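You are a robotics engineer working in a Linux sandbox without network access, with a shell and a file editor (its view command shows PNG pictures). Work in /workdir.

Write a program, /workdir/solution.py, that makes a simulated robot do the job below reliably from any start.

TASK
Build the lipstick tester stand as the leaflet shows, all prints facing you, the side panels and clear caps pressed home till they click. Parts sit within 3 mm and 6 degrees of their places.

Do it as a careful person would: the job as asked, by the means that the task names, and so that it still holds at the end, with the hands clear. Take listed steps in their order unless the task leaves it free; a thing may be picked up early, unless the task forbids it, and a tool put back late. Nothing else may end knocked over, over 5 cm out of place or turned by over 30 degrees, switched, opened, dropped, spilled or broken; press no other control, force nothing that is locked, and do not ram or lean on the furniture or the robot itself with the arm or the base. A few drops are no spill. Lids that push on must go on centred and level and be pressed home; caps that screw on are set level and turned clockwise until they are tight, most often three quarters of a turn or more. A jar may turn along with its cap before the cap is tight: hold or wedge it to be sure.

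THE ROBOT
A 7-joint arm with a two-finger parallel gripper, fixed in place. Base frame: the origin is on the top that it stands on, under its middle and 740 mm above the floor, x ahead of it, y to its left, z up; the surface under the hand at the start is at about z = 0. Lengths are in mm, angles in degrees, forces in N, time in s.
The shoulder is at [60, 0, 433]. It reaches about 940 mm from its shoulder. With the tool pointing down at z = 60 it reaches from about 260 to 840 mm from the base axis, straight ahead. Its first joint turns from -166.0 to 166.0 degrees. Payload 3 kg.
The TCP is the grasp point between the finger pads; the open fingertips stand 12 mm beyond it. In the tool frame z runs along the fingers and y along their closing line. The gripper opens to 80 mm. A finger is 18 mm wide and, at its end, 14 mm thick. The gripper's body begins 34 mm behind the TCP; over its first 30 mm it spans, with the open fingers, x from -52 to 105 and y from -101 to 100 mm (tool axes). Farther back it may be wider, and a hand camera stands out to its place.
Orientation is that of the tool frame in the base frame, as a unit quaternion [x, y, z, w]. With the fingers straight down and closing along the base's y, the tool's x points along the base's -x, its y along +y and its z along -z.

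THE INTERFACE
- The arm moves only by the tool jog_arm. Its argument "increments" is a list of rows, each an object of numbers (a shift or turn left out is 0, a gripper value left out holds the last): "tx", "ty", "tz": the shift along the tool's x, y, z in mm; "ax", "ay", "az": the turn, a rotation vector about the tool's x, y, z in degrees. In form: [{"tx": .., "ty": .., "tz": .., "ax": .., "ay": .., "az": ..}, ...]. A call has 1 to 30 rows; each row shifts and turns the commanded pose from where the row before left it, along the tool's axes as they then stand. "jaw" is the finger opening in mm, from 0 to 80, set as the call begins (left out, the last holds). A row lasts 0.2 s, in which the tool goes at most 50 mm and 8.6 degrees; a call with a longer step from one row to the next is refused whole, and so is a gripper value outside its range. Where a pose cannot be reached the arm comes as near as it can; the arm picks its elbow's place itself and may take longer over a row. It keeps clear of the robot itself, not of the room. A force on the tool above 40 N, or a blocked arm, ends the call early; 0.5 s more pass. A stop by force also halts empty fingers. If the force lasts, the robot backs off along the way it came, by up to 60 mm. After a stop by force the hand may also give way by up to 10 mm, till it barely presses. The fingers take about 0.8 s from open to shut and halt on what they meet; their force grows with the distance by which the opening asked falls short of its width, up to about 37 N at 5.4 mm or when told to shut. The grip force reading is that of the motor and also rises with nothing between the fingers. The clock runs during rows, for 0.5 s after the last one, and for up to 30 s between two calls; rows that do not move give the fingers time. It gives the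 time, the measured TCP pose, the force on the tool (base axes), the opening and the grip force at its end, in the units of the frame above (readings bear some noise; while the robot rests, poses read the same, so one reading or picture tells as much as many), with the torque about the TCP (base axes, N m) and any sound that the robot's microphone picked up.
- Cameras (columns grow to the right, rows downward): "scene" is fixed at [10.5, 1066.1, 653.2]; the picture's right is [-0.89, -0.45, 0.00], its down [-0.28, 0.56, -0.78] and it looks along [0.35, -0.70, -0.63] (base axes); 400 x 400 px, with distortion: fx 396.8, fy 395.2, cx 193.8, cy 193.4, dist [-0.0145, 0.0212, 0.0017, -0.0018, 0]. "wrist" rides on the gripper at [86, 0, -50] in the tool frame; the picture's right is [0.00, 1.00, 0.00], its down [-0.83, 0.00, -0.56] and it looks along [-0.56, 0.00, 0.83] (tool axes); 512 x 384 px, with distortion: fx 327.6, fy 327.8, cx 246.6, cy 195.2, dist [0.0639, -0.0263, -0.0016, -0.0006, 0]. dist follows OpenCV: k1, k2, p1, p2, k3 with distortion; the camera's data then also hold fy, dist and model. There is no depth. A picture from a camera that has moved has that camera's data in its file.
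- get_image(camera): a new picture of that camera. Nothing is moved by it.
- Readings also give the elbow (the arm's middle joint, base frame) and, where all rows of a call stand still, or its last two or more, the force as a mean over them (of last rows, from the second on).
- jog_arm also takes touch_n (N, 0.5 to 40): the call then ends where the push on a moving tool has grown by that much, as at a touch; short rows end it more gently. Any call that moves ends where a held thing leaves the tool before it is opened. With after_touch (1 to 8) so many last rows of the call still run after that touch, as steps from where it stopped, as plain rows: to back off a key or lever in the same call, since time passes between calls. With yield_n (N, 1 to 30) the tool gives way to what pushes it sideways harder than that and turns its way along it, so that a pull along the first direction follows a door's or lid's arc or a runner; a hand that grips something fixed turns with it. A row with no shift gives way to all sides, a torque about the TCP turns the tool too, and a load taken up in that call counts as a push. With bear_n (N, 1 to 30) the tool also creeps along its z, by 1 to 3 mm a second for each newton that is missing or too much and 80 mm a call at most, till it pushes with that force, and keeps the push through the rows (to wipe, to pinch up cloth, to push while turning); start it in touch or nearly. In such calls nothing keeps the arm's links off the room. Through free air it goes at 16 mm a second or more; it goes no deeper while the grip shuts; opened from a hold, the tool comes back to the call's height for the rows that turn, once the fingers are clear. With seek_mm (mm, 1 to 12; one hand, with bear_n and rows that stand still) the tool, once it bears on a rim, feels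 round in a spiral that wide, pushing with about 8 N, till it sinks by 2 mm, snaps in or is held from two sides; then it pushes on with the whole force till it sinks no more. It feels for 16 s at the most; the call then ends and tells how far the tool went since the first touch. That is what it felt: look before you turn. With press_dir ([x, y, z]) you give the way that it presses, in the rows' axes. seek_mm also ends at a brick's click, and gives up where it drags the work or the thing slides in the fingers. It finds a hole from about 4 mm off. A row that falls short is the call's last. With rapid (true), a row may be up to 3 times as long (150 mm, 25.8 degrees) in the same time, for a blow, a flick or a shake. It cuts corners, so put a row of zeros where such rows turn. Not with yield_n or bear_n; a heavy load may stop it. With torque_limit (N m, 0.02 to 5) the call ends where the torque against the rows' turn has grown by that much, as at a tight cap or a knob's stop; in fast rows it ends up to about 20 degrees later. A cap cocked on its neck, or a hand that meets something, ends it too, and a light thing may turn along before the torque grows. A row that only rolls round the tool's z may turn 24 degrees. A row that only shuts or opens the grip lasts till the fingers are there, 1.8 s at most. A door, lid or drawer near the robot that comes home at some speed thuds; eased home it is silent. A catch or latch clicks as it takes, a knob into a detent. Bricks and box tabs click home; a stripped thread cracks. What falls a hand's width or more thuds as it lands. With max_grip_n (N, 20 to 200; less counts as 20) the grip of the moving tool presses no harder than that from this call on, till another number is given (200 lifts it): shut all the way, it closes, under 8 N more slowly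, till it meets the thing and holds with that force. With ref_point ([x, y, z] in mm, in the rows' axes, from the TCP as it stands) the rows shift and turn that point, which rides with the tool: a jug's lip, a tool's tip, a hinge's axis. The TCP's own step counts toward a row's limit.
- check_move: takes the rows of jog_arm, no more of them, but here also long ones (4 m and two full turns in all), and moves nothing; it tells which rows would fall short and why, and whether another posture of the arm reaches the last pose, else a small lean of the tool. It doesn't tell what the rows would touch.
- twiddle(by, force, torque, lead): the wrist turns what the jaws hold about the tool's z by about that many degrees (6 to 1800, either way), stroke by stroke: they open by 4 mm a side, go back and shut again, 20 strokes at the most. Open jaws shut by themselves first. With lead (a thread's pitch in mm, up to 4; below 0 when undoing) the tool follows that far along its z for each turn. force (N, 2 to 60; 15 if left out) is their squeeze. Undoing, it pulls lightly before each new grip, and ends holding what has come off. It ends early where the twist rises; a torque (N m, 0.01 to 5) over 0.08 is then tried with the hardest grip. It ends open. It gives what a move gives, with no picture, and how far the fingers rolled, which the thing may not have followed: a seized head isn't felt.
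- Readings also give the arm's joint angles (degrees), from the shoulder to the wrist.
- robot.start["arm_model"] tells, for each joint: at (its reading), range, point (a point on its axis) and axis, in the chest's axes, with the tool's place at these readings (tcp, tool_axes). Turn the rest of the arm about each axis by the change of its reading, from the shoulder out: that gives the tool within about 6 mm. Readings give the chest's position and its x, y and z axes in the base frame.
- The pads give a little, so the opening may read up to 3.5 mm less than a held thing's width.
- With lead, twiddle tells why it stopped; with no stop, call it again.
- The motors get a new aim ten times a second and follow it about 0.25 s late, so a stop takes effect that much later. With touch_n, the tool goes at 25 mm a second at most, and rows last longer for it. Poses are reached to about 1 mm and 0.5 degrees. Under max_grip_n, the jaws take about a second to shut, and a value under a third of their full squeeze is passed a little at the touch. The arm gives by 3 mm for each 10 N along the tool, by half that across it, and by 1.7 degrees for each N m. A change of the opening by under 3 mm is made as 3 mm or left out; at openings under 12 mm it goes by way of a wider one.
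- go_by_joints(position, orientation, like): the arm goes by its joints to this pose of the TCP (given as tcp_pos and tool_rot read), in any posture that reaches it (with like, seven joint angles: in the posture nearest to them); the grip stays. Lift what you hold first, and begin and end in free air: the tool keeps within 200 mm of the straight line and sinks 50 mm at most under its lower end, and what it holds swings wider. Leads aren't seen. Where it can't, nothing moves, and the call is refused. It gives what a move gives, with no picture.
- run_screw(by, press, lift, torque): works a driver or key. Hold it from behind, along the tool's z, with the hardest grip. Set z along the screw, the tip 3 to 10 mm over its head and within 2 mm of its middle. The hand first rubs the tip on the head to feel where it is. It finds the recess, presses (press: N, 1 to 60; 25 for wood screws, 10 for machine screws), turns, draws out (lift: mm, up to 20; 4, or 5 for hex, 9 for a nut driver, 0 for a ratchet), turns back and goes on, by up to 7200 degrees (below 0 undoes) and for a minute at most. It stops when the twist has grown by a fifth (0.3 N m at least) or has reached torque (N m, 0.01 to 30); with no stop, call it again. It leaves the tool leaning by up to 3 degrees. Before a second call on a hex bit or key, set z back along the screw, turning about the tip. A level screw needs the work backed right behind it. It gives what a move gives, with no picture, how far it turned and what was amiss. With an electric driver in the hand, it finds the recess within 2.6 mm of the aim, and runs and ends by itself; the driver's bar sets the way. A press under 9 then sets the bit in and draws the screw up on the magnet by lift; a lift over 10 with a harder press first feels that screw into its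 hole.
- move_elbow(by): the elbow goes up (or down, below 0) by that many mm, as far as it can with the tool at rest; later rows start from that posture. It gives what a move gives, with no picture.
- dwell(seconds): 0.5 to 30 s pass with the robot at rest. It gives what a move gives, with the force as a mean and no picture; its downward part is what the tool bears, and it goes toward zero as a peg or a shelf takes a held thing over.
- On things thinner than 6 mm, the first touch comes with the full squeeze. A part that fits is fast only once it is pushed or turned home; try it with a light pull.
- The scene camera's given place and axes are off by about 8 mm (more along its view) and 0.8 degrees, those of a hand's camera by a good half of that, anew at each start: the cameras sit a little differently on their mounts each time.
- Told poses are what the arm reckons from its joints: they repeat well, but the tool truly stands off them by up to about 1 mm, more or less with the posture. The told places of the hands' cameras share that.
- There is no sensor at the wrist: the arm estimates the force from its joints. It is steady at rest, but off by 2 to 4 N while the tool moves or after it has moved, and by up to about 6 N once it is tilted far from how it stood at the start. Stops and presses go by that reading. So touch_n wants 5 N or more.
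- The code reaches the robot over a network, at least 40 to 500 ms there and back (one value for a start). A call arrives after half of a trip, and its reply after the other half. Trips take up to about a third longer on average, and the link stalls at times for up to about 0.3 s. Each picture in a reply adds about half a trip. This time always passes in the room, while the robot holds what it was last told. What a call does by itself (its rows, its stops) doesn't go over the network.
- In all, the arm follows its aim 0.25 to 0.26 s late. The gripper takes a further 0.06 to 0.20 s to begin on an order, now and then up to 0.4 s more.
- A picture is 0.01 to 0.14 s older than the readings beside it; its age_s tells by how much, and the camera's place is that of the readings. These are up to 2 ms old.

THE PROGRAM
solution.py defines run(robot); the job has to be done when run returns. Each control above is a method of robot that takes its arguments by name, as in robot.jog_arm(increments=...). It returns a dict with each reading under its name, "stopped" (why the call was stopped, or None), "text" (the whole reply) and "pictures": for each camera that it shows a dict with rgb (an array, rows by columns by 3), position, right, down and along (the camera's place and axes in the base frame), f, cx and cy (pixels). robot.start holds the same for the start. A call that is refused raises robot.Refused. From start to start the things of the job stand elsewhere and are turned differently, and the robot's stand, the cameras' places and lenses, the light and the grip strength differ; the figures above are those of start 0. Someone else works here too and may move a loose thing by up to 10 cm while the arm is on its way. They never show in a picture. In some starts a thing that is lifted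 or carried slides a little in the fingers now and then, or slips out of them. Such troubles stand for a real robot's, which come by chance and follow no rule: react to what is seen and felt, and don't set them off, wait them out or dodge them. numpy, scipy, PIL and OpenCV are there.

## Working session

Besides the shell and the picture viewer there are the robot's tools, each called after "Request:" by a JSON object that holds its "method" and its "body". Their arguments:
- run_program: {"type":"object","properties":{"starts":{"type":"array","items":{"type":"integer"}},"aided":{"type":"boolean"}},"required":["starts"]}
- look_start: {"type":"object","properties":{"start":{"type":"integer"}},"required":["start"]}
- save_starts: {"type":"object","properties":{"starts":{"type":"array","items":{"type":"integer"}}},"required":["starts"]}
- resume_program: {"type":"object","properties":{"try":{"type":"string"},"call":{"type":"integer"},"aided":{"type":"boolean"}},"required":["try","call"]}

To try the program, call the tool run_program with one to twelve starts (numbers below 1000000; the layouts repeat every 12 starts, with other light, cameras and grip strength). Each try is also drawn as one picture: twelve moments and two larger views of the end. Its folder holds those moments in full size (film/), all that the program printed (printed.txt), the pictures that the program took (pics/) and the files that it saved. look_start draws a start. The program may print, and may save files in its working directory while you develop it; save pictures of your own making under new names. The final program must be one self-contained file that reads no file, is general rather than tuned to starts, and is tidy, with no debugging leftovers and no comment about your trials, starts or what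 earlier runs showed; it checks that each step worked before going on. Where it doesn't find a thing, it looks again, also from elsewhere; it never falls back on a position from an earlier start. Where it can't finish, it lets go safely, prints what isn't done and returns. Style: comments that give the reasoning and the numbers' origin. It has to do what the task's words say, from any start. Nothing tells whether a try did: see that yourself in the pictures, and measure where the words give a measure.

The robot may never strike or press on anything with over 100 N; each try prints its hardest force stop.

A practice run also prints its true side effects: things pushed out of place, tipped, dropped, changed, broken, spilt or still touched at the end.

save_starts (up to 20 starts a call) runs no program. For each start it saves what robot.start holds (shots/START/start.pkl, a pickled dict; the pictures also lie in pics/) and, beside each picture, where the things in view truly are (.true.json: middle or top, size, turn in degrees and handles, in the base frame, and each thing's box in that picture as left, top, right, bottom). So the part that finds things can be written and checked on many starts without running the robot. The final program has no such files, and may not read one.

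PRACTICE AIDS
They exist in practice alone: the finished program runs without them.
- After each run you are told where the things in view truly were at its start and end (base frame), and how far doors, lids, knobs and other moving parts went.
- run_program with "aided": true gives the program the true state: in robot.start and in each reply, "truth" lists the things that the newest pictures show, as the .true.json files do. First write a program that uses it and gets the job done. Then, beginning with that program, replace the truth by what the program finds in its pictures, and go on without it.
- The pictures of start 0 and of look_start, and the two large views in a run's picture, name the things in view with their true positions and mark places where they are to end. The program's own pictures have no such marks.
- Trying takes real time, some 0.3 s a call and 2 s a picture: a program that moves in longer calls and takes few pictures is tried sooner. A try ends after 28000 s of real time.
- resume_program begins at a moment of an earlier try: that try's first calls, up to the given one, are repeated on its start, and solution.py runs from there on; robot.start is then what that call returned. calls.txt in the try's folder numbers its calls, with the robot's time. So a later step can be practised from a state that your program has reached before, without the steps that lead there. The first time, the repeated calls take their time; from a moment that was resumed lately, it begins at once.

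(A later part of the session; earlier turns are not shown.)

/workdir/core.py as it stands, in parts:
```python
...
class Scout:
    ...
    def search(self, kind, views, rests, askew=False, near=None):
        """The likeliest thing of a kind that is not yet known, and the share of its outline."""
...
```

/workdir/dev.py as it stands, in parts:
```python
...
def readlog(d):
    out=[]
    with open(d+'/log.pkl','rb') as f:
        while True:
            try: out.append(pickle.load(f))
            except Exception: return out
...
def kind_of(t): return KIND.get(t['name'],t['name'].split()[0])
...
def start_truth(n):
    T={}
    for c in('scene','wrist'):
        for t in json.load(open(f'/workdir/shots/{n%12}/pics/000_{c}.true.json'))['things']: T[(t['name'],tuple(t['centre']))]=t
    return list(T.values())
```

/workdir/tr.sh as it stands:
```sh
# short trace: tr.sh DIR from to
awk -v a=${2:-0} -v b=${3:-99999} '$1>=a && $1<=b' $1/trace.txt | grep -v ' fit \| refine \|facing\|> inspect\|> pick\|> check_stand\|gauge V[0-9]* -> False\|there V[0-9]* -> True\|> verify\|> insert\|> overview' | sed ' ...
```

```bash
cd /workdir && sh tr.sh runs/035_start40 0 420 130 | head -150
```

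```text
 0 0 0 > survey 
 0 0 0 > find_plinth 
 4 4 0 search plinth [V4] arr -> [plinth(573.1 29.8 -0.0 y45.4) 0.39]
 11 13 1 search plinth [V4 V8 V11] arr -> [plinth(573.0 35.0 -0.0 y45.4) 0.28]
 11 13 1 calibrate plinth(573.0 35.0 -0.0 y45.4) [V4 V8 V11] -> 0.69 now plinth(577.5 38.3 -0.0 y45.6)
 26 32 4 search leaflet [V4 V8 V11 V13 V16 V18] arr -> [leaflet(629.9 -84.1 6.0 top>-46 t30) 0.60]
 26 32 5 search panel [V4 V8 V11 V13 V16 V18] arr -> [panel(392.2 -96.8 16.0 y-137.8) 0.33]
 26 32 6 search panel [V4 V8 V11 V13 V16 V18] arr -> [panel(332.3 -154.2 16.0 y-138.1) 0.29]
 44 61 9 calibrate plinth(577.5 38.3 -0.0 y-134.4) [V4 V8 V11 V13 V16 V18] -> 0.65 now plinth(577.5 37.9 -0.0 y-134.2)
 44 61 12 search tray [V4 V8 V11 V13 V16 V18] arr -> [tray(711.0 287.7 0.0 y-45.1) 0.65]
 44 61 13 search white [V4 V8 V11 V13 V16 V18] arr -> [white(426.9 190.8 -0.0 y49.8) 0.70]
 44 61 14 search grey [V4 V8 V11 V13 V16 V18] arr -> [grey(318.9 219.0 0.0 y49.6) 0.60]
 44 61 15 search pot [V4 V8 V11 V13 V16 V18] arr -> [pot(255.8 35.9 -0.0 y108.1) 0.51]
 44 61 16 search peony [V4 V8 V11 V13 V16 V18] arr -> [peony(836.1 325.5 -0.0 y104.4) 0.41]
 44 61 16 search coral [V4 V8 V11 V13 V16 V18] arr -> [coral(905.1 127.1 0.0 y-123.0) 0.47]
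 44 61 17 search ruby [V4 V8 V11 V13 V16 V18] arr -> [ruby(776.5 395.8 -0.0 y-84.6) 0.39]
 44 61 17 search violet [V4 V8 V11 V13 V16 V18] arr -> [violet(386.5 38.0 0.0 y98.4) 0.36]
 44 61 18 search cocoa [V4 V8 V11 V13 V16 V18] arr -> [None 0.00]
 44 61 19 search sand [V4 V8 V11 V13 V16 V18] arr -> [sand(525.1 435.7 0.0 y-151.8) 0.25]
 44 61 20 search cap [V4 V8 V11 V13 V16 V18] arr -> [cap(547.8 214.1 10.4 top>-143 t90) 0.33]
 44 61 21 search cap [V4 V8 V11 V13 V16 V18] arr -> [cap(638.5 432.3 10.3 top>45 t90) 0.38]
 44 61 22 search cap [V4 V8 V11 V13 V16 V18] arr -> [cap(840.2 125.7 10.3 top>-48 t90) 0.30]
 44 61 23 search cap [V4 V8 V11 V13 V16 V18] arr -> [cap(533.2 351.6 10.4 top>4 t90) 0.28]
 44 61 24 search cap [V4 V8 V11 V13 V16 V18] arr -> [cap(503.0 385.4 10.4 top>-178 t90) 0.36]
 44 61 25 search cap [V4 V8 V11 V13 V16 V18] arr -> [cap(559.7 470.6 10.4 top>-22 t90) 0.24]
 63 104 29 search cocoa [V46 V50 V53 V56 V60 V63] arr -> [None 0.00]
 63 104 29 search cocoa [V46 V50 V53 V56 V60 V63] arr -> [None 0.00]
 63 104 30 search cocoa [V46 V50 V53 V56 V60 V63] arr -> [None 0.00]
 63 104 31 search cocoa [V46 V50 V53 V56 V60 V63] arr -> [None 0.00]
 83 139 37 search cocoa [V67 V71 V74 V77 V80 V83] arr -> [None 0.00]
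 83 139 38 search cocoa [V67 V71 V74 V77 V80 V83] arr -> [None 0.00]
 83 139 38 search cocoa [V67 V71 V74 V77 V80 V83] arr -> [None 0.00]
 83 139 39 search cocoa [V67 V71 V74 V77 V80 V83] arr -> [None 0.00]
 83 139 39 > clear_back 
 83 139 39 is_barred pot(255.8 35.9 -0.0 y108.1) -> False
 83 139 39 is_barred peony(836.1 325.5 -0.0 y104.4) -> False
 83 139 40 is_barred coral(905.1 127.1 0.0 y-123.0) -> False
 83 139 40 is_barred ruby(776.5 395.8 -0.0 y-84.6) -> False
 83 139 41 is_barred violet(386.5 38.0 0.0 y98.4) -> False
 83 139 41 is_barred sand(525.1 435.7 0.0 y-151.8) -> False
 83 139 42 is_barred cap(547.8 214.1 10.4 top>-143 t90) -> False
 83 139 42 is_barred cap(638.5 432.3 10.3 top>45 t90) -> False
 83 139 43 is_barred cap(840.2 125.7 10.3 top>-48 t90) -> False
 83 139 43 is_barred cap(533.2 351.6 10.4 top>4 t90) -> False
 83 139 43 is_barred cap(503.0 385.4 10.4 top>-178 t90) -> False
 83 139 43 is_barred cap(559.7 470.6 10.4 top>-22 t90) -> False
 83 139 43 > mount seat:panel(-124,-12)
 92 162 49 plan panel(334.6 -151.9 16.0 y-137.1) (655.3 134.4 8.0 y-134.2) 35 [] 9 -> [way(c3.5 grasp(0 9 57 lean10 c0.2) yaw-47 t
 115 209 55 feel_in (661.8 128.2 65.4 y135.8 t170.0) 12 -> [0.47 True]
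 123 220 56 > mount seat:panel(66,-12)
 132 234 58 plan panel(393.0 -97.7 16.0 y-137.2) (522.7 -1.8 8.0 y-134.2) 35 [] 9 -> [way(c0.1 grasp(0 9 56 lean0 c0.0) yaw-47 til
 141 251 61 ! pick Lost the panel is not where it should be
 141 251 61 ! mount Lost the panel is not where it should be
 141 251 61 > find_again panel [[398.6, -104.0, 82.0] [398.3, -103.6, 72.1]]
 142 252 62 ! find_again Trouble a move fell short (the held thing left the tool; the commanded pose is now the measured one)
 142 252 62 > mount seat:panel(66,-12)
 142 252 62 > find_again panel []
 161 279 67 search panel [V147 V151 V153 V156 V159 V161] arr -> [panel(393.4 -97.2 16.0 y-136.8) 0.29]
 161 279 69 search panel [V147 V151 V153 V156 V159 V161] arr -> [panel(395.5 -97.1 28.1 top>-135 t27) 0.27]
 161 279 70 search panel [V147 V151 V153 V156 V159 V161] arr -> [panel(395.2 -97.4 28.0 y-136.6 t13.3) 0.32]
 161 279 72 search panel [V147 V151 V153 V156 V159 V161] arr -> [panel(394.7 -96.7 28.6 y-136.8 t6.3) 0.36]
 169 298 76 plan panel(393.1 -96.7 16.0 y-136.9) (522.7 -1.8 8.0 y-134.2) 35 [] 9 -> [way(c0.1 grasp(0 9 56 lean0 c0.0) yaw-47 til
 178 316 78 ! pick Lost the panel is not where it should be
 178 316 78 ! mount Lost the panel is not where it should be
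 178 316 78 > find_again panel [[398.5, -103.0, 82.2] [398.5, -103.3, 72.0]]
 189 332 82 search panel [V182 V186 V189] arr -> [panel(389.6 -98.9 16.0 y-141.4) 0.22]
 189 332 83 search panel [V182 V186 V189] arr -> [panel(393.0 -95.7 15.9 y-136.9 t8.3) 0.37]
 189 332 85 search panel [V182 V186 V189] arr -> [panel(393.0 -96.0 15.7 y-137.1 t8.1) 0.39]
 189 332 86 search panel [V182 V186 V189] arr -> [panel(392.7 -94.8 28.0 y-137.2 t12.2) 0.28]
 189 332 86 > mount seat:panel(66,-12)
 200 356 93 plan panel(393.3 -96.2 15.7 y-137.0 t8.2) (522.7 -1.8 8.0 y-134.2) 35 [] 9 -> [way(c0.6 grasp(0 9 56 lean0 c0.0) yaw-4
 217 388 97 feel_in (529.2 -8.0 64.0 y135.8 t180.0) 12 -> [0.40 True]
 225 399 98 > clear_back 
 225 399 98 > mount seat:white(-28,-40)
 233 412 100 plan white(426.9 190.2 -0.0 y49.7) (568.5 85.9 34.0 y-134.2) 45 [] 9 -> [way(c0.0 grasp(0 0 15 lean0 c0.0) yaw-130 ti
 251 449 106 feel_in (568.5 85.9 48.7 y-134.2 t180.0) 22 -> [-0.20 True]
 257 457 107 > clear_back 
 257 457 107 > mount seat:grey(-28,16)
 265 470 110 plan grey(319.2 218.3 0.0 y49.5) (608.7 46.8 70.0 y-134.2) 45 [] 9 -> [way(c0.0 grasp(0 0 15 lean0 c0.0) yaw-130 tilt
 282 504 114 feel_in (608.7 46.8 84.7 y-134.2 t180.0) 22 -> [0.10 True]
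 288 512 116 > clear_back 
 288 512 116 > mount seat:violet(-82,16)
 291 516 117 plan violet(387.2 37.9 0.0 y98.4) (646.4 85.6 74.5 y-134.2) 35 [] 9 -> [way(c0.2 grasp(0 0 51 lean10 c0.2) yaw-172 ti
 307 547 122 feel_in (646.4 85.6 125.6 y15.8 t170.0) 13.50 -> [-0.07 True]
 314 556 123 > mount seat:cocoa(-28,16)
 314 556 123 > find_again cocoa []
 333 585 127 search cocoa [V318 V321 V324 V327 V330 V333] arr -> [None 0.00]
 333 585 128 search cocoa [V318 V321 V324 V327 V330 V333] arr -> [None 0.00]
 333 585 128 search cocoa [V318 V321 V324 V327 V330 V333] arr -> [None 0.00]
 333 585 129 search cocoa [V318 V321 V324 V327 V330 V333] arr -> [None 0.00]
 353 615 133 search cocoa [V337 V341 V344 V348 V351 V353] arr -> [None 0.00]
 353 615 134 search cocoa [V337 V341 V344 V348 V351 V353] arr -> [None 0.00]
 353 615 135 search cocoa [V337 V341 V344 V348 V351 V353] arr -> [None 0.00]
 353 615 136 search cocoa [V337 V341 V344 V348 V351 V353] arr -> [cocoa(311.3 -62.8 50.9 top>52 t74) 0.04]
 353 615 136 ! find_again Trouble the cocoa is not to be seen
 353 615 136 ! mount Trouble the cocoa is not to be seen
 353 615 136 > mount seat:sand(26,16)
 356 623 137 plan sand(524.7 435.3 0.0 y-151.8) (570.9 8.2 74.5 y-134.1) 35 [] 9 -> [way(c0.0 grasp(0 0 50 lean0 c0.0) yaw58 tilt0
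 373 655 141 feel_in (570.9 8.2 124.2 y0.9 t180.0) 13.50 -> [-1.10 True]
 379 662 142 > mount seat:cocoa(-28,16)
 379 662 142 > find_again cocoa []
 396 684 145 search cocoa [V382 V385 V388 V391 V394 V396] arr -> [None 0.00]
 396 684 146 search cocoa [V382 V385 V388 V391 V394 V396] arr -> [None 0.00]
 396 684 146 search cocoa [V382 V385 V388 V391 V394 V396] arr -> [None 0.00]
 396 684 147 search cocoa [V382 V385 V388 V391 V394 V396] arr -> [None 0.00]
 417 715 151 search cocoa [V400 V405 V408 V412 V415 V417] arr -> [None 0.00]
 417 715 152 search cocoa [V400 V405 V408 V412 V415 V417] arr -> [None 0.00]
 417 715 153 search cocoa [V400 V405 V408 V412 V415 V417] arr -> [None 0.00]
 417 715 153 search cocoa [V400 V405 V408 V412 V415 V417] arr -> [None 0.00]
 417 715 153 ! find_again Trouble the cocoa is not to be seen
 417 715 153 ! mount Trouble the cocoa is not to be seen
 417 715 153 > mount seat:cocoa(-28,16)
 417 715 153 > find_again cocoa []
```

```bash
cd /workdir && cat runs/035_start41/printed.txt; grep -n '^ *[0-9]* .*! ' runs/035_start41/trace.txt | sed 's/  */ /g' | cut -c1-140 | head -50; cat lg.py
```

```text
Looking again: the panel is not where it should be.
Looking again: the panel is not where it should be.
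Looking again: the panel is not where it should be.
Looking again: the panel is not where it should be.
Looking again: the cap is not where it should be.
Looking again: the cap is not where it should be.
Looking again: the cap is not where it should be.
Trying again: it does not go in.
The stand is built.
calls 957 time 1610.4 cpu 292
plinth (407.0 340.9 -0.0 y-93.0)
53: 69 113 37 ! inspect Lost the panel is not where it should be
54: 69 113 37 ! mount Lost the panel is not where it should be
77: 134 252 62 ! press Lost the panel is not where it should be
78: 134 252 62 ! mount Lost the panel is not where it should be
97: 183 350 82 ! press Lost the panel is not where it should be
98: 183 350 82 ! mount Lost the panel is not where it should be
107: 204 379 89 ! inspect Lost the panel is not where it should be
108: 204 379 89 ! mount Lost the panel is not where it should be
313: 565 945 175 ! insert Lost the cap is not where it should be
314: 565 945 175 ! mount Lost the cap is not where it should be
333: 603 1006 189 ! inspect Lost the cap is not where it should be
334: 603 1006 189 ! mount Lost the cap is not where it should be
397: 728 1217 224 ! set_down Lost the cap is not where it should be
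398: 728 1217 224 ! mount Lost the cap is not where it should be
468: 900 1521 276 ! insert Trouble it does not go in
469: 900 1521 276 ! mount Trouble it does not go in
import sys; from dev import *; import numpy as np
L=readlog(sys.argv[1])
for n,name,k,r,tag in L[int(sys.argv[2]):int(sys.argv[3])]:
    if name=='get_image': print(n,'img',tag); continue
    k=dict(k); inc=k.pop('increments',[]); s=np.sum([[row.get(a,0) for a in('tx','ty','tz','ax','ay','az')] for row in inc],0).round(1) if inc else ''
    k.pop('orientation',0)
    print(n,name,len(inc),s,{a:np.round(b,1).tolist() for a,b in k.items()},'->',r['tcp_pos'],r['ft_force'],r['width'],r['time'],r['stopped'],r['joint angles'] if len(sys.argv)>4 else '',{a:r[a] for a in r if a not in('stopped','text','time','tcp_pos','tool_rot','ft_force','torque','width','finger_force','joint angles','elbow','chest position','chest axes','pictures','truth',"joints allow a turn about the tool's z of",'mean force')})
```

```bash
cd /workdir && python3 lg.py runs/035_start40 132 144 | cut -c1-260; python3 lg.py runs/035_start40 172 181 | cut -c1-260;  python3 lg.py runs/035_start40 203 212 | cut -c1-260
```

```text
132 img 
133 jog_arm 2 [ 0.  0. -0.  0.  0.  0.] {'jaw': 18.0} -> [377.4, -134.7, 206.1] [0.2, -3.1, 0.4] 17.7 236.7 None  {}
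134 go_by_joints 0  {'position': [389.9, -119.8, 188.2], 'like': [-19.4, 1.6, -0.6, 162.3, -1.5, 19.9, -16.6]} -> [389.8, -119.8, 187.8] [-0.5, -3.6, 0.9] 17.7 241.1 None  {}
135 go_by_joints 0  {'position': [399.1, -104.3, 172.0], 'like': [-17.1, 5.4, -0.0, 163.5, 0.0, 11.1, 30.1]} -> [399.3, -103.9, 172.1] [-0.6, -2.2, 1.5] 17.7 243.2 None  {}
136 jog_arm 2 [-0.3 -0.3 45.1 -0.2 -0.2 -0.1] {} -> [398.6, -104.6, 126.6] [-0.3, -4.0, 1.2] 17.7 244.3 None  {}
137 img 
138 jog_arm 1 [ 1.1 -0.3 10.  -0.   0.  -0.2] {} -> [398.3, -104.0, 116.9] [-0.5, -2.9, 1.3] 17.7 245.7 None  {}
139 jog_arm 10 [ 0.  0. 45.  0.  0.  0.] {'touch_n': 9} -> [398.4, -103.7, 72.0] [1.8, -3.0, 2.3] 17.7 248.4 None  {}
140 jog_arm 2 [0. 0. 0. 0. 0. 0.] {'jaw': 0.0, 'max_grip_n': 200} -> [398.3, -103.6, 72.1] [1.7, -3.0, 2.3] 5.6 249.9 None  {}
141 jog_arm 2 [  0.   0. -20.   0.   0.   0.] {} -> [398.9, -104.3, 91.9] [-0.7, -1.9, -0.4] 1.2 251.0 None  {}
142 go_by_joints 0  {'position': [406.0, -25.7, 233.6], 'like': [-4.0, -3.2, 0.0, 154.2, -0.9, 45.9, 49.5]} -> [398.8, -104.2, 91.7] [-0.6, -2.0, -0.2] 0.0 252.5 the held thing left the tool; the commanded pose is now the measured one  {}
143 jog_arm 2 [ -0.1   0.3 -45.    0.    0.    0. ] {} -> [398.3, -104.4, 137.0] [0.0, -2.6, 0.7] 0.0 255.6 None  {}
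172 go_by_joints 0  {'position': [399.2, -103.3, 202.0], 'like': [-16.9, -1.5, -0.0, 164.3, -0.0, 17.2, 30.0]} -> [399.1, -103.2, 201.7] [0.0, -3.5, 0.9] 18.0 307.0 None  {}
173 jog_arm 3 [ 0.   0.2 74.7 -0.2  0.2  0.3] {} -> [399.1, -103.2, 127.4] [-0.9, -2.9, 0.6] 18.0 308.4 None  {}
174 img 
175 jog_arm 1 [ 0.7 -0.3 10.   0.  -0.   0. ] {} -> [398.4, -102.7, 117.5] [-0.9, -2.1, 0.4] 18.0 309.9 None  {}
176 jog_arm 10 [ 0. -0. 45.  0.  0.  0.] {'touch_n': 9} -> [399.0, -102.8, 72.4] [-1.0, -2.8, 0.6] 18.0 312.7 None  {}
177 jog_arm 2 [ 0. -0.  0.  0.  0.  0.] {'jaw': 0.0, 'max_grip_n': 200} -> [398.5, -103.3, 72.0] [-1.1, -2.6, 0.6] 5.6 314.1 None  {}
178 jog_arm 2 [  0.  -0. -20.   0.   0.   0.] {} -> [398.5, -102.6, 92.4] [-1.1, -2.6, 0.1] 0.0 315.6 stopped in row 2: the held thing left the tool; the commanded pose is now the measured one  {'stopped in row 2': 'the held thing left the tool; the commanded 
179 jog_arm 2 [  0.1   0.2 -45.    0.    0.    0. ] {} -> [398.5, -103.0, 137.8] [0.2, -2.0, 1.2] 0.0 318.4 None  {}
180 go_by_joints 0  {'position': [375.2, -118.6, 243.0], 'like': [-28.4, -5.5, 0.0, 155.9, 26.7, 49.7, 15.4]} -> [375.5, -118.5, 243.1] [-0.3, -3.1, -1.2] 0.0 320.4 None  {}
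203 go_by_joints 0  {'position': [359.1, -169.9, 202.5], 'like': [-38.8, -1.5, 9.9, 161.2, -9.9, 28.1, -18.3]} -> [358.9, -170.2, 202.3] [0.8, -1.9, 0.3] 18.0 364.0 None  {}
204 go_by_joints 0  {'position': [366.3, -159.1, 162.1], 'like': [-53.3, 7.8, 21.6, 162.0, -24.8, 15.0, 16.2]} -> [366.7, -159.2, 162.3] [0.1, -4.1, 1.3] 18.0 365.8 None  {}
205 go_by_joints 0  {'position': [388.1, -113.7, 145.5], 'like': [-67.9, 17.0, 33.3, 162.8, -39.6, 1.8, 50.8]} -> [387.9, -113.5, 145.4] [0.0, -3.5, 2.1] 18.0 367.6 None  {}
206 jog_arm 1 [-0.3 -2.9 19.7  0.   0.1 -0.1] {} -> [388.3, -114.0, 125.3] [-0.6, -4.0, 1.2] 18.0 368.6 None  {}
207 img 
208 jog_arm 1 [ 0.  -0.7 10.1 -0.2  0.  -0.3] {} -> [389.0, -113.3, 115.9] [0.7, -2.7, 1.8] 18.0 370.2 None  {}
209 jog_arm 10 [ 0.  0. 45.  0.  0.  0.] {'touch_n': 9} -> [393.3, -109.2, 70.8] [0.2, -1.5, 1.8] 18.0 373.0 None  {}
210 jog_arm 2 [0. 0. 0. 0. 0. 0.] {'jaw': 0.0, 'max_grip_n': 200} -> [393.4, -109.1, 71.0] [1.5, -0.4, 2.0] 5.6 374.6 None  {}
211 jog_arm 2 [  0.    2.9 -19.8   0.    0.    0. ] {} -> [393.2, -108.8, 90.7] [-1.6, -2.6, 0.5] 5.6 375.9 None  {}
```

```bash
cd /workdir && sh tr.sh runs/035_start41 0 260 170
```

```text
 0 0 0 > survey 
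 0 0 0 > find_plinth 
 4 4 1 search plinth [V4] arr -> [plinth(383.8 382.5 -0.0 y-92.1) 0.17]
 10 11 1 search plinth [V4 V6 V10] arr -> [None 0.00]
 14 16 2 search plinth [V6 V10 V14] arr -> [None 0.00]
 18 22 2 search plinth [V10 V14 V18] arr -> [plinth(406.8 332.1 -0.0 y-94.4) 0.32]
 23 27 3 search plinth [V18 V20 V23] arr -> [plinth(407.0 331.7 -0.0 y-94.4) 0.32]
 23 27 3 calibrate plinth(407.0 331.7 -0.0 y-94.4) [V18 V20 V23] -> 0.49 now plinth(409.6 342.3 -0.0 y-94.5)
 40 45 6 search leaflet [V18 V20 V23 V26 V29 V32] arr -> [leaflet(519.2 367.3 6.0 top>-1 t30) 0.68]
 40 45 7 search panel [V18 V20 V23 V26 V29 V32] arr -> [panel(321.4 95.7 16.0 y-83.6) 0.24]
 40 45 8 search panel [V18 V20 V23 V26 V29 V32] arr -> [panel(331.8 14.1 16.0 y96.7) 0.26]
 59 75 12 calibrate plinth(409.6 342.3 -0.0 y-94.5) [V18 V20 V23 V26 V29 V32] -> 0.51 now plinth(409.1 342.6 -0.0 y-94.0)
 59 75 14 search tray [V18 V20 V23 V26 V29 V32] arr -> [tray(298.4 607.9 0.0 y-180.0) 0.54]
 59 75 16 search white [V18 V20 V23 V26 V29 V32] arr -> [white(127.1 394.2 0.0 y38.6) 0.70]
 59 75 17 search grey [V18 V20 V23 V26 V29 V32] arr -> [grey(269.3 363.9 -0.0 y89.6) 0.66]
 59 75 18 search pot [V18 V20 V23 V26 V29 V32] arr -> [pot(172.0 248.0 0.0 y-42.9) 0.48]
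 59 75 19 search peony [V18 V20 V23 V26 V29 V32] arr -> [peony(359.2 719.9 -0.0 y50.5) 0.36]
 59 75 19 search coral [V18 V20 V23 V26 V29 V32] arr -> [coral(556.2 629.1 0.0 y-143.3) 0.36]
 59 75 20 search ruby [V18 V20 V23 V26 V29 V32] arr -> [ruby(473.4 540.0 0.0 y-68.1) 0.40]
 59 75 21 search violet [V18 V20 V23 V26 V29 V32] arr -> [violet(480.9 694.9 -0.0 y-160.6) 0.41]
 59 75 21 search cocoa [V18 V20 V23 V26 V29 V32] arr -> [cocoa(202.6 511.3 0.0 y-86.9) 0.37]
 59 75 22 search sand [V18 V20 V23 V26 V29 V32] arr -> [sand(511.5 635.9 0.0 y-14.6) 0.21]
 59 75 23 search cap [V18 V20 V23 V26 V29 V32] arr -> [cap(426.4 555.7 10.4 top>94 t90) 0.33]
 59 75 24 search cap [V18 V20 V23 V26 V29 V32] arr -> [cap(35.7 615.8 10.4 top>53 t90) 0.43]
 59 75 25 search cap [V18 V20 V23 V26 V29 V32] arr -> [cap(296.9 734.6 10.4 top>-20 t90) 0.40]
 59 75 25 search cap [V18 V20 V23 V26 V29 V32] arr -> [cap(250.5 727.6 10.4 top>-37 t90) 0.38]
 59 75 26 search cap [V18 V20 V23 V26 V29 V32] arr -> [cap(60.5 564.0 10.3 top>-13 t90) 0.39]
 59 75 27 search cap [V18 V20 V23 V26 V29 V32] arr -> [cap(215.9 755.6 10.4 top>-94 t90) 0.36]
 59 75 27 > clear_back 
 59 75 27 is_barred pot(172.0 248.0 0.0 y-42.9) -> False
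 59 75 27 is_barred peony(359.2 719.9 -0.0 y50.5) -> False
 59 75 27 is_barred coral(556.2 629.1 0.0 y-143.3) -> False
 59 75 28 is_barred ruby(473.4 540.0 0.0 y-68.1) -> False
 59 75 28 is_barred violet(480.9 694.9 -0.0 y-160.6) -> False
 59 75 28 is_barred cocoa(202.6 511.3 0.0 y-86.9) -> False
 59 75 28 is_barred sand(511.5 635.9 0.0 y-14.6) -> False
 59 75 29 is_barred cap(426.4 555.7 10.4 top>94 t90) -> False
 59 75 29 is_barred cap(35.7 615.8 10.4 top>53 t90) -> False
 59 75 29 is_barred cap(296.9 734.6 10.4 top>-20 t90) -> False
 59 75 29 is_barred cap(250.5 727.6 10.4 top>-37 t90) -> False
 59 75 29 is_barred cap(60.5 564.0 10.3 top>-13 t90) -> False
 59 75 29 is_barred cap(215.9 755.6 10.4 top>-94 t90) -> False
 59 75 29 > mount seat:panel(-124,-12)
 69 113 37 ! inspect Lost the panel is not where it should be
 69 113 37 ! mount Lost the panel is not where it should be
 69 113 37 > find_again panel [[331.8, 14.1, 58.0]]
 83 135 44 search panel [V74 V80 V83] arr -> [panel(331.1 17.2 16.0 y-83.0) 0.36]
 83 135 46 search panel [V74 V80 V83] arr -> [panel(331.2 17.7 15.6 y-82.7) 0.37]
 83 135 47 search panel [V74 V80 V83] arr -> [panel(331.2 17.7 15.5 y-82.7) 0.37]
 83 135 48 search panel [V74 V80 V83] arr -> [panel(331.3 17.7 15.3 y-82.6) 0.37]
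 83 135 48 > mount seat:panel(66,-12)
 93 156 54 plan panel(321.7 96.8 16.0 y-83.3) (393.0 277.1 8.0 y-94.0) 35 [] 9 -> [way(c3.8 grasp(0 9 57 lean10 c0.2) yaw7 tilt10 o18) (393.0 277.1 8.0 y-94.0)]
 114 204 60 feel_in (401.9 276.5 65.4 y176.0 t170.0) 12 -> [7.57 False]
 123 235 61 feel_in (401.9 276.4 65.4 y176.0 t170.0) 12 -> [7.27 True]
 128 243 61 > press panel(393.0 277.1 8.0 y-94.0)
 134 252 62 ! press Lost the panel is not where it should be
 134 252 62 ! mount Lost the panel is not where it should be
 134 252 62 > find_again panel [[393.0, 277.1, 50.0]]
 146 267 66 search panel [V138 V142 V146] arr -> [panel(395.9 277.8 16.0 y-96.0) 0.22]
 146 267 67 search panel [V138 V142 V146] arr -> [panel(400.4 279.6 25.2 y-91.1 t10.8) 0.20]
 146 267 69 search panel [V138 V142 V146] arr -> [panel(399.9 280.4 27.8 y-91.5 t10.6) 0.19]
 146 267 70 search panel [V138 V142 V146] arr -> [panel(392.8 277.8 75.9 y85.5 t171.3) 0.25]
 146 267 70 > mount seat:panel(-124,-12)
 157 289 75 plan panel(331.3 17.2 16.0 y-83.2) (406.3 466.6 8.0 y-94.0) 35 [] 9 -> [way(c1.7 grasp(0 9 57 lean10 c0.2) yaw7 tilt10 o18) (406.3 466.6 8.0 y-94.0)]
 174 336 82 feel_in (415.3 466.0 65.4 y176.0 t170.0) 12 -> [7.27 True]
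 179 345 82 > press panel(406.3 466.6 8.0 y-94.0)
 183 350 82 ! press Lost the panel is not where it should be
 183 350 82 ! mount Lost the panel is not where it should be
 183 350 82 > find_again panel [[406.3, 466.6, 50.0]]
 195 365 85 search panel [V186 V191 V195] arr -> [panel(406.4 464.7 16.0 y-92.3) 0.23]
 195 365 87 search panel [V186 V191 V195] arr -> [panel(412.2 465.0 16.0 y-93.2 t7.9) 0.49]
 195 365 87 > mount seat:panel(66,-12)
 204 379 89 ! inspect Lost the panel is not where it should be
 204 379 89 ! mount Lost the panel is not where it should be
 204 379 89 > find_again panel [[395.9, 277.8, 58.0]]
 216 397 92 search panel [V206 V210 V216] arr -> [panel(395.3 275.7 16.0 y-92.9) 0.23]
 216 397 94 search panel [V206 V210 V216] arr -> [panel(400.1 275.2 15.2 y-92.5 t7.0) 0.42]
 216 397 94 > mount seat:panel(-124,-12)
 226 412 97 plan panel(412.4 464.2 15.5 y-93.4 t7.7) (406.3 466.6 8.0 y-94.0) 35 [] 9 -> [way(c0.1 grasp(0 9 56 lean0 c0.0) yaw-3 tilt8 o18) (406.3 466.6 8.0 y-94.0)]
 241 446 99 feel_in (415.3 466.0 64.0 y176.0 t180.0) 12 -> [2.90 True]
 247 454 99 > mount seat:panel(66,-12)
 257 467 103 plan panel(400.4 274.9 15.2 y-93.1 t7.4) (391.7 274.9 8.0 y-93.1) 35 [] 9 -> [way(c0.3 grasp(0 9 57 lean10 c0.2) yaw-3 tilt3 o18) (391.7 274.9 8.0 y-93.1)]
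```

```bash
cd /workdir && python3 lg.py runs/035_start41 96 136 | cut -c1-230; python3 -c "
import dev
for t in dev.start_truth(41):
    if dev.kind_of(t) in('plinth','panel'): print(dev.kind_of(t),t['centre'],t['yaw'])
"; grep 'plinth(' runs/035_start41/trace.txt | sed 's/  */ /g' | cut -c1-150 | head -24
```

```text
96 go_by_joints 0  {'position': [356.9, 174.8, 223.9], 'like': [31.1, -7.3, -1.8, 164.6, 37.3, 25.7, -76.6]} -> [356.8, 174.5, 223.4] [-0.1, -0.4, 0.3] 18.1 163.7 None  {}
97 go_by_joints 0  {'position': [326.4, 198.8, 197.0], 'like': [50.3, -1.1, -2.9, 165.8, 78.1, 6.8, -79.7]} -> [325.9, 198.9, 197.4] [0.6, 0.1, 0.0] 18.1 165.4 None  {}
98 go_by_joints 0  {'position': [251.1, 142.1, 181.3], 'like': [69.4, 5.1, -4.0, 166.9, 119.0, -12.0, -82.9]} -> [251.1, 142.8, 181.9] [0.8, 0.8, 0.8] 18.1 167.1 None  {}
99 go_by_joints 0  {'position': [321.2, 96.7, 127.6], 'like': [52.8, 19.0, -17.6, 154.2, 147.1, 1.3, -117.2]} -> [320.8, 96.4, 127.3] [0.6, 1.5, 0.5] 18.1 168.7 None  {}
100 jog_arm 1 [-0.5  0.3 -0.2 -0.   0.2  0. ] {} -> [321.6, 96.8, 127.2] [0.3, 1.4, 0.4] 18.1 169.5 None  {}
101 img 
102 jog_arm 1 [ 2.  -0.1  9.7 -0.1  0.  -0.4] {} -> [322.0, 97.3, 118.4] [0.8, 1.2, 0.3] 18.1 170.6 None  {}
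103 jog_arm 9 [-0. -0. 45.  0.  0.  0.] {'touch_n': 9} -> [328.5, 98.1, 73.7] [0.4, -0.2, -0.7] 18.1 173.0 None  {}
104 jog_arm 2 [-0. -0.  0.  0.  0.  0.] {'jaw': 0.0, 'max_grip_n': 200} -> [329.0, 97.8, 73.6] [0.8, 0.3, -0.9] 5.3 174.2 None  {}
105 jog_arm 2 [ -3.5  -0.  -19.7   0.    0.    0. ] {} -> [328.4, 97.8, 93.6] [1.2, -0.4, -1.0] 5.3 175.2 None  {}
106 go_by_joints 0  {'position': [348.5, 130.9, 128.6], 'like': [70.3, 21.8, -25.3, 155.1, 110.6, 3.6, -66.2]} -> [348.5, 130.5, 129.2] [0.4, 0.1, -0.7] 5.3 180.3 None  {}
107 go_by_joints 0  {'position': [353.3, 200.6, 159.9], 'like': [84.3, 16.2, -30.6, 158.8, 75.7, 0.6, -18.8]} -> [353.4, 200.4, 159.8] [1.2, 0.6, -0.9] 5.3 182.3 None  {}
108 go_by_joints 0  {'position': [311.2, 290.4, 185.1], 'like': [98.2, 10.7, -35.8, 162.5, 40.8, -2.5, 28.5]} -> [311.1, 290.8, 185.0] [0.0, 0.6, -1.0] 5.3 184.2 None  {}
109 go_by_joints 0  {'position': [401.9, 276.5, 100.4], 'like': [67.1, 31.4, -15.4, 144.7, 46.5, -0.7, 11.7]} -> [401.5, 276.1, 100.3] [0.9, 0.0, 1.2] 5.3 185.9 None  {}
110 jog_arm 1 [-0.4  0.4 -0.1  0.1 -0.  -0. ] {} -> [402.2, 277.2, 100.3] [1.0, 0.0, 0.8] 5.3 186.7 None  {}
111 img 
112 jog_arm 17 [ 7.1  0.  40.4  0.   0.   0. ] {'touch_n': 5} -> [402.6, 277.0, 77.9] [0.9, -0.1, -0.6] 5.3 189.8 stopped in row 11: the force on the tool changed by as much as was asked; the commanded pose now lies on the row's l
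113 jog_arm 9 [ 0.  0. -0.  0.  0.  0.] {'bear_n': 12, 'press_dir': [0.2, -0.0, 1.0]} -> [402.4, 277.6, 77.2] [-3.0, -0.5, 10.6] 5.3 192.2 None  {}
114 jog_arm 3 [ 0.  0. -0.  0.  0.  0.] {'bear_n': 12, 'press_dir': [0.2, 0.0, 1.0], 'seek_mm': 3} -> [403.6, 273.1, 73.0] [0.7, 1.6, -0.1] 5.3 204.4 stopped in row 3: it sank and bears again, or is held from two sides; the comman
115 jog_arm 3 [ -2.7   4.3 -27.2   3.3  -0.5  -0.7] {} -> [401.0, 276.8, 100.0] [0.6, 0.7, -0.9] 5.3 205.6 None  {}
116 go_by_joints 0  {'position': [363.7, 350.9, 211.4], 'like': [48.1, 10.8, 0.0, 142.3, 17.0, 30.3, 49.4]} -> [363.7, 351.2, 211.9] [0.6, 0.6, 0.1] 5.3 208.1 None  {}
117 jog_arm 1 [-0.2 -0.3  0.5  0.1  0.2  0.1] {} -> [363.9, 350.9, 211.2] [0.4, 0.7, 0.0] 5.3 208.9 None  {}
118 img 
119 go_by_joints 0  {'position': [401.9, 276.4, 100.4], 'like': [67.1, 31.4, -15.4, 144.7, 46.5, -0.7, 11.7]} -> [402.2, 276.0, 100.0] [1.0, 0.5, -0.2] 5.3 211.3 None  {}
120 jog_arm 1 [ 0.2  0.4 -0.5  0.1 -0.2 -0.1] {} -> [401.7, 276.8, 100.6] [1.5, 0.8, -0.4] 5.3 212.1 None  {}
121 jog_arm 17 [ 7.1  0.  40.4  0.   0.   0. ] {'touch_n': 5} -> [402.1, 276.6, 73.2] [1.4, 0.2, 0.1] 5.3 215.3 stopped in row 13: the force on the tool changed by as much as was asked; the commanded pose now lies on the row's lin
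122 jog_arm 9 [-0.  0. -0.  0.  0.  0.] {'bear_n': 12, 'press_dir': [0.2, 0.0, 1.0]} -> [402.4, 277.0, 72.8] [-0.9, -1.1, 11.4] 5.3 217.8 None  {}
123 jog_arm 3 [ 0. -0.  0.  0.  0.  0.] {'bear_n': 12, 'press_dir': [0.2, 0.0, 1.0], 'seek_mm': 3} -> [402.6, 278.7, 72.7] [-4.6, -3.0, 9.4] 5.3 234.6 None  {'the tool went since the first touch': [-0.1, 1.3, -0.3]}
124 jog_arm 9 [-0.  0. -0.  0.  0.  0.] {'bear_n': 23, 'press_dir': [0.2, 0.0, 1.0]} -> [402.6, 278.9, 72.7] [-4.9, -4.8, 23.5] 5.3 237.0 None  {}
125 jog_arm 9 [ 0.  0. -0.  0.  0.  0.] {'bear_n': 30, 'press_dir': [0.2, 0.0, 1.0]} -> [402.7, 279.2, 72.6] [-6.3, -6.1, 31.7] 5.3 239.4 None  {}
126 jog_arm 2 [-0. -0. -0.  0.  0.  0.] {'jaw': 17.3} -> [402.6, 278.8, 72.6] [1.2, 0.8, -0.7] 17.4 241.1 None  {}
127 jog_arm 3 [ -6.6  -1.  -34.4   0.    0.    0. ] {} -> [402.8, 279.3, 96.9] [1.5, 0.4, 0.1] 17.4 242.3 None  {}
128 jog_arm 1 [ -1.9  -0.6 -10.5   0.4   0.1  -0.2] {} -> [403.3, 278.2, 107.2] [0.8, 0.5, 0.0] 17.4 243.1 None  {}
129 jog_arm 2 [ -9.2  -1.4 -43.6   0.2  -0.   -0. ] {} -> [403.7, 278.0, 152.7] [-0.3, 0.5, -0.1] 17.4 245.3 None  {}
130 go_by_joints 0  {'position': [404.9, 276.2, 117.7], 'like': [38.7, 24.1, 0.0, 145.6, 0.0, 10.3, -21.3]} -> [405.0, 276.3, 118.2] [0.2, 0.6, 0.2] 17.4 247.5 None  {}
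131 jog_arm 1 [ 0.1  0.   0.5 -0.1 -0.2 -0.1] {} -> [404.8, 276.3, 117.0] [0.4, 1.0, -0.6] 17.4 248.3 None  {}
132 jog_arm 2 [0. 0. 0. 0. 0. 0.] {'jaw': 0.0, 'max_grip_n': 20} -> [404.8, 276.3, 117.0] [0.2, 1.1, -0.6] 0.0 249.9 None  {}
133 jog_arm 16 [ 0.  0. 38.  0.  0.  0.] {'touch_n': 5} -> [404.8, 276.9, 114.7] [0.2, 1.2, 0.7] 0.0 251.2 stopped in row 3: the force on the tool changed by as much as was asked; the commanded pose now lies on the row's line, as 
134 jog_arm 1 [ 0.5 -0.5 -3.   0.1  0.2  0.3] {} -> [404.7, 275.4, 117.7] [1.4, 0.6, -0.6] 0.0 252.0 None  {}
135 jog_arm 1 [  0.8  -0.2 -20.   -0.2  -0.3  -0.1] {} -> [404.8, 274.0, 137.4] [0.9, 0.1, 0.2] 0.0 254.3 None  {}
plinth [409.0, 342.0, 10.0] -94.0
panel [321.0, 97.0, 58.0] -83.0
panel [331.0, 17.0, 58.0] -83.0
 4 4 1 search plinth [V4] arr -> [plinth(383.8 382.5 -0.0 y-92.1) 0.17]
 18 22 2 search plinth [V10 V14 V18] arr -> [plinth(406.8 332.1 -0.0 y-94.4) 0.32]
 23 27 3 search plinth [V18 V20 V23] arr -> [plinth(407.0 331.7 -0.0 y-94.4) 0.32]
 23 27 3 calibrate plinth(407.0 331.7 -0.0 y-94.4) [V18 V20 V23] -> 0.49 now plinth(409.6 342.3 -0.0 y-94.5)
 59 75 12 calibrate plinth(409.6 342.3 -0.0 y-94.5) [V18 V20 V23 V26 V29 V32] -> 0.51 now plinth(409.1 342.6 -0.0 y-94.0)
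 118 209 60 refine plinth(409.1 342.6 -0.0 y-94.0) [V118] -> 0.64 now plinth(409.1 342.6 -0.0 y-94.0)
 247 454 99 refine plinth(409.1 342.6 -0.0 y-94.0) [V247] -> 0.63 now plinth(406.8 340.7 -0.0 y-93.1)
 278 499 106 refine plinth(406.8 340.7 -0.0 y-93.1) [V278] -> 0.64 now plinth(406.9 340.9 -0.0 y-93.0)
 307 543 113 refine plinth(406.8 340.8 -0.0 y-93.0) [V307] -> 0.56 now plinth(406.9 341.0 -0.0 y-93.0)
 334 582 119 refine plinth(406.9 340.9 -0.0 y-93.0) [V334] -> 0.68 now plinth(406.9 340.8 -0.0 y-93.0)
 360 622 126 refine plinth(406.9 340.8 -0.0 y-93.0) [V360] -> 0.36 now plinth(406.4 341.3 -0.0 y-92.8)
 366 632 128 refine plinth(406.9 340.8 -0.0 y-93.0) [V366] -> 0.58 now plinth(407.1 340.7 -0.0 y-93.0)
 389 667 134 refine plinth(407.0 340.8 -0.0 y-93.0) [V389] -> 0.66 now plinth(406.6 341.1 -0.0 y-93.0)
 422 721 142 refine plinth(406.8 340.9 -0.0 y-93.0) [V422] -> 0.46 now plinth(407.0 340.8 -0.0 y-93.0)
 449 763 149 refine plinth(406.9 340.9 -0.0 y-93.0) [V449] -> 0.46 now plinth(407.5 341.1 -0.0 y-93.0)
 477 805 155 refine plinth(407.2 341.0 -0.0 y-93.0) [V477] -> 0.34 now plinth(406.9 341.4 -0.0 y-93.0)
 483 815 156 refine plinth(407.2 341.0 -0.0 y-93.0) [V483] -> 0.49 now plinth(407.1 340.8 -0.0 y-93.0)
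 508 852 162 refine plinth(407.2 340.9 -0.0 y-93.0) [V508] -> 0.54 now plinth(407.1 340.9 -0.0 y-93.1)
 887 1495 267 refine plinth(407.2 340.9 -0.0 y-93.0) [V887] -> 0.44 now plinth(406.4 340.8 -0.0 y-92.9)
 896 1512 273 refine plinth(406.8 340.9 -0.0 y-93.0) [V896] -> 0.53 now plinth(407.1 340.7 -0.0 y-93.0)
 930 1570 286 refine plinth(407.0 340.8 -0.0 y-93.0) [V930] -> 0.51 now plinth(407.0 340.7 -0.0 y-93.0)
 957 1610 292 refine plinth(407.0 340.7 -0.0 y-93.0) [V957] -> 0.59 now plinth(407.0 341.1 -0.0 y-93.0)
```

```bash
cd /workdir && grep -n 'panel' runs/035_start41/trace.txt | sed 's/  */ /g' | cut -c1-170 | sed -n 14,50p; python3 ov.py runs/035_start41 101 111 118 93 146 195
```

```text
58: 83 135 47 search panel [V74 V80 V83] arr -> [panel(331.2 17.7 15.5 y-82.7) 0.37]
59: 83 135 48 search panel [V74 V80 V83] arr -> [panel(331.3 17.7 15.3 y-82.6) 0.37]
60: 83 135 48 > mount seat:panel(66,-12)
61: 83 135 48 > inspect panel(321.4 96.7 16.0 y-83.1)
62: 87 146 50 refine panel(321.4 96.7 16.0 y-83.1) [V87] -> 0.34 now panel(321.4 96.6 16.0 y-83.4)
63: 87 146 50 facing panel(321.4 96.6 16.0 y-83.4) V87 2.36
64: 93 156 53 refine panel(321.4 96.6 16.0 y-83.4) [V87 V93] -> 0.31 now panel(321.7 96.8 16.0 y-83.3)
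66: 93 156 54 refine panel(331.1 17.2 16.0 y-83.0) [V74 V80 V83 V87 V93] -> 0.37 now panel(331.3 17.3 16.0 y-83.0)
67: 93 156 54 plan panel(321.7 96.8 16.0 y-83.3) (393.0 277.1 8.0 y-94.0) 35 [] 9 -> [way(c3.8 grasp(0 9 57 lean10 c0.2) yaw7 tilt10 o18) (393.0 277.1 8.0 y-94.0)]
68: 93 156 54 > pick panel(321.7 96.8 16.0 y-83.3) way(c3.8 grasp(0 9 57 lean10 c0.2) yaw7 tilt10 o18) [V87 V93]
69: 101 170 57 refine panel(321.7 96.8 16.0 y-83.3) [V101] -> 0.32 now panel(319.8 96.4 16.0 y-83.0)
70: 105 175 57 > insert seat:panel(66,-12)
76: 128 243 61 > press panel(393.0 277.1 8.0 y-94.0)
77: 134 252 62 ! press Lost the panel is not where it should be
78: 134 252 62 ! mount Lost the panel is not where it should be
79: 134 252 62 > find_again panel [[393.0, 277.1, 50.0]]
80: 146 267 66 search panel [V138 V142 V146] arr -> [panel(395.9 277.8 16.0 y-96.0) 0.22]
81: 146 267 67 search panel [V138 V142 V146] arr -> [panel(400.4 279.6 25.2 y-91.1 t10.8) 0.20]
82: 146 267 69 search panel [V138 V142 V146] arr -> [panel(399.9 280.4 27.8 y-91.5 t10.6) 0.19]
83: 146 267 70 search panel [V138 V142 V146] arr -> [panel(392.8 277.8 75.9 y85.5 t171.3) 0.25]
84: 146 267 70 > mount seat:panel(-124,-12)
85: 146 267 70 > inspect panel(331.3 17.3 16.0 y-83.0)
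86: 151 280 72 refine panel(331.3 17.3 16.0 y-83.0) [V151] -> 0.43 now panel(331.7 17.3 16.0 y-82.7)
87: 151 280 73 facing panel(331.7 17.3 16.0 y-82.7) V151 3.33
88: 157 289 74 refine panel(331.7 17.3 16.0 y-82.7) [V151 V157] -> 0.40 now panel(331.3 17.2 16.0 y-83.2)
90: 157 289 75 plan panel(331.3 17.2 16.0 y-83.2) (406.3 466.6 8.0 y-94.0) 35 [] 9 -> [way(c1.7 grasp(0 9 57 lean10 c0.2) yaw7 tilt10 o18) (406.3 466.6 8.0 y-94.0)]
91: 157 289 75 > pick panel(331.3 17.2 16.0 y-83.2) way(c1.7 grasp(0 9 57 lean10 c0.2) yaw7 tilt10 o18) [V151 V157]
92: 162 299 78 refine panel(331.3 17.2 16.0 y-83.2) [V162] -> 0.29 now panel(329.3 16.3 16.0 y-83.0)
93: 166 305 78 > insert seat:panel(-124,-12)
96: 179 345 82 > press panel(406.3 466.6 8.0 y-94.0)
97: 183 350 82 ! press Lost the panel is not where it should be
98: 183 350 82 ! mount Lost the panel is not where it should be
99: 183 350 82 > find_again panel [[406.3, 466.6, 50.0]]
100: 195 365 85 search panel [V186 V191 V195] arr -> [panel(406.4 464.7 16.0 y-92.3) 0.23]
101: 195 365 87 search panel [V186 V191 V195] arr -> [panel(412.2 465.0 16.0 y-93.2 t7.9) 0.49]
102: 195 365 87 > mount seat:panel(66,-12)
103: 195 365 87 > inspect panel(395.9 277.8 16.0 y-96.0)
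```

View /workdir/v/ov.png

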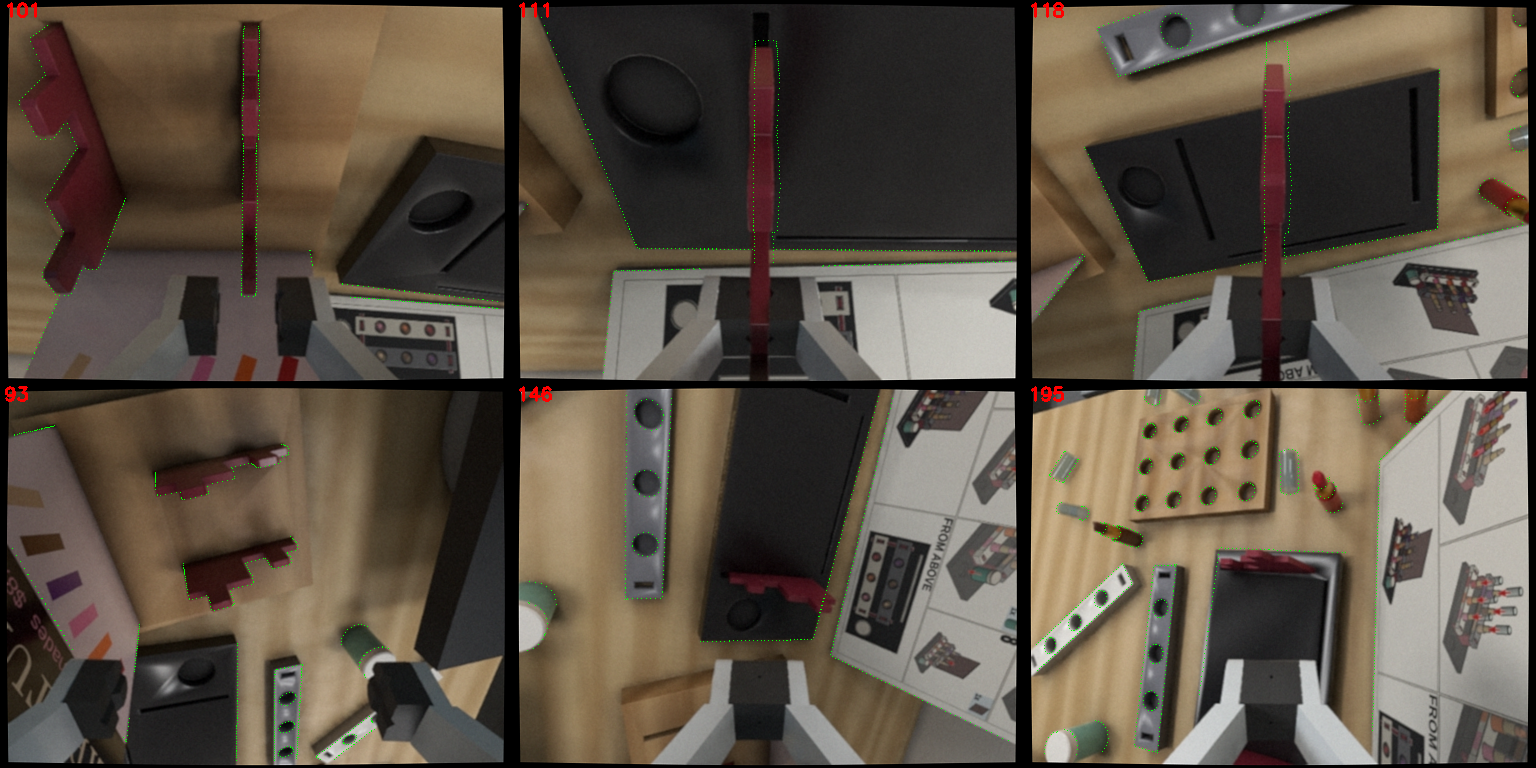

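```bash
cd /workdir && cat > t33.py <<'E'
import dev,glob,re,collections,numpy as np,os
R=collections.defaultdict(list)
for d in sorted(glob.glob('runs/0[23]*')):
    if not os.path.exists(d+'/trace.txt') or not os.path.exists(d+'/log.pkl'): continue
    L=None; kind=None
    for line in open(d+'/trace.txt'):
        m=re.search(r'> (insert seat:(\w+)|set_down)',line)
        if m: kind=m.group(2)
        m=re.search(r'^ *(\d+).*feel_in \(([-\d. ]+?) (y|top).*\) ([\d.]+) -> \[([-\d.]+) (\w+)',line)
        if m and kind:
            L=L or {e[0]:e for e in dev.readlog(d)}
            n=int(m.group(1)); z=float(m.group(2).split()[2]); k=n
            while 'touch_n' not in L[k][2]: k-=1
            zs=[round(L[i][3]['tcp_pos'][2]-z,1) for i in range(k,n+1)]
            R[kind if kind not in('violet','cocoa','sand','ruby','coral','peony') else 'lip'].append((d[5:],n,zs,m.group(6)))
for k,v in R.items():
    print(k,len(v),'direct',sum(len(x[2])==1 for x in v))
    for x in v:
        if len(x[2])>1 and (k!='cap' or x[2][0]>9): print('   ',*x)
E
python3 t33.py | cut -c1-100 | head -90
```

```text
panel 26 direct 8
    026_start0 80 [10.1, 1.5] True
    026_start0 140 [10.5, 1.4] True
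    029_start2 143 [9.9, 9.6, 0.6] True
    029_start2 170 [11.2, 10.8, 0.5] True
    029_start3 86 [11.1, 10.2, 0.4] True
    029_start3 116 [11.5, 11.3, 0.6] True
    030_start3 182 [10.1, 9.8, 0.1] True
    031_start36 122 [9.3, 0.0] True
    031_start36 160 [11.5, 11.1, 5.1] True
    031_start37 122 [10.1, 9.5, -0.4] True
    031_start37 155 [11.4, 10.3, -0.5] True
    035_start38 171 [11.8, 11.0, 1.1] True
    035_start40 115 [9.3, 0.5] True
    035_start41 114 [12.5, 11.8, 7.6] False
    035_start41 123 [7.8, 7.4, 7.3] True
    035_start41 174 [12.6, 11.6, 7.3] True
    035_start41 241 [13.3, 13.4, 2.9] True
    035_start41 270 [11.1, 1.8] True
white 11 direct 4
    026_start0 165 [19.2, -0.3] True
    026_start1 141 [19.6, 14.3, 0.1] True
    029_start2 193 [19.8, 0.4] True
    031_start36 191 [19.0, 0.4] True
    031_start37 183 [19.5, 0.5] True
    035_start38 200 [18.6, -0.4] True
    035_start42 190 [20.2, -0.1] True
grey 10 direct 6
    026_start0 191 [20.5, 19.6, 0.6] True
    031_start36 222 [18.7, -0.4] True
    035_start38 231 [22.2, 21.1, 0.3] True
    035_start42 222 [19.5, 2.6, -0.6] True
lip 57 direct 38
    026_start0 215 [13.9, 13.8, 0.0] True
    026_start0 316 [12.5, 11.3, -0.6] True
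    029_start2 290 [15.4, 4.0] True
    029_start2 374 [10.8, -0.8] True
    029_start3 241 [2.7, 2.5, 2.2] True
    031_start36 276 [12.1, -0.2] True
    031_start36 356 [12.1, 0.8] True
    031_start37 235 [13.7, -0.6] True
    031_start37 307 [11.1, -0.7] True
    031_start37 397 [10.9, -0.3] True
    035_start38 286 [12.1, -0.2] True
    035_start38 340 [11.4, -0.4] True
    035_start38 367 [12.5, -0.1] True
    035_start41 382 [10.5, -0.9] True
    035_start41 412 [11.0, -0.5] True
    035_start41 441 [11.9, -1.0] True
    035_start41 469 [10.1, -1.3] True
    035_start42 255 [12.3, -0.2] True
    035_start42 353 [13.9, 13.7, -0.2] True
cap 52 direct 40
    029_start2 424 [19.4, 0.9] True
    029_start3 358 [19.1, 18.8, -0.5] True
    029_start3 496 [20.9, 20.4, 1.8] True
    029_start3 559 [22.7, 22.5, 3.0] True
    031_start36 513 [20.0, 1.7] True
    031_start36 566 [19.0, 0.7] True
    031_start37 685 [19.5, -0.4] True
    035_start38 522 [20.4, 19.8, 1.0] True
    035_start38 553 [20.3, 1.7] True
    035_start38 599 [20.4, 0.2] True
    035_start38 673 [20.8, 2.4] True
pot 9 direct 6
    029_start3 694 [8.7, 0.3] True
    031_start37 711 [7.0, -0.5] True
    035_start41 881 [19.5, 19.4, 20.7] False
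card 11 direct 9
    029_start3 720 [12.0, 10.9, -0.2] True
    031_start36 919 [11.9, 5.7, -0.1] True
```

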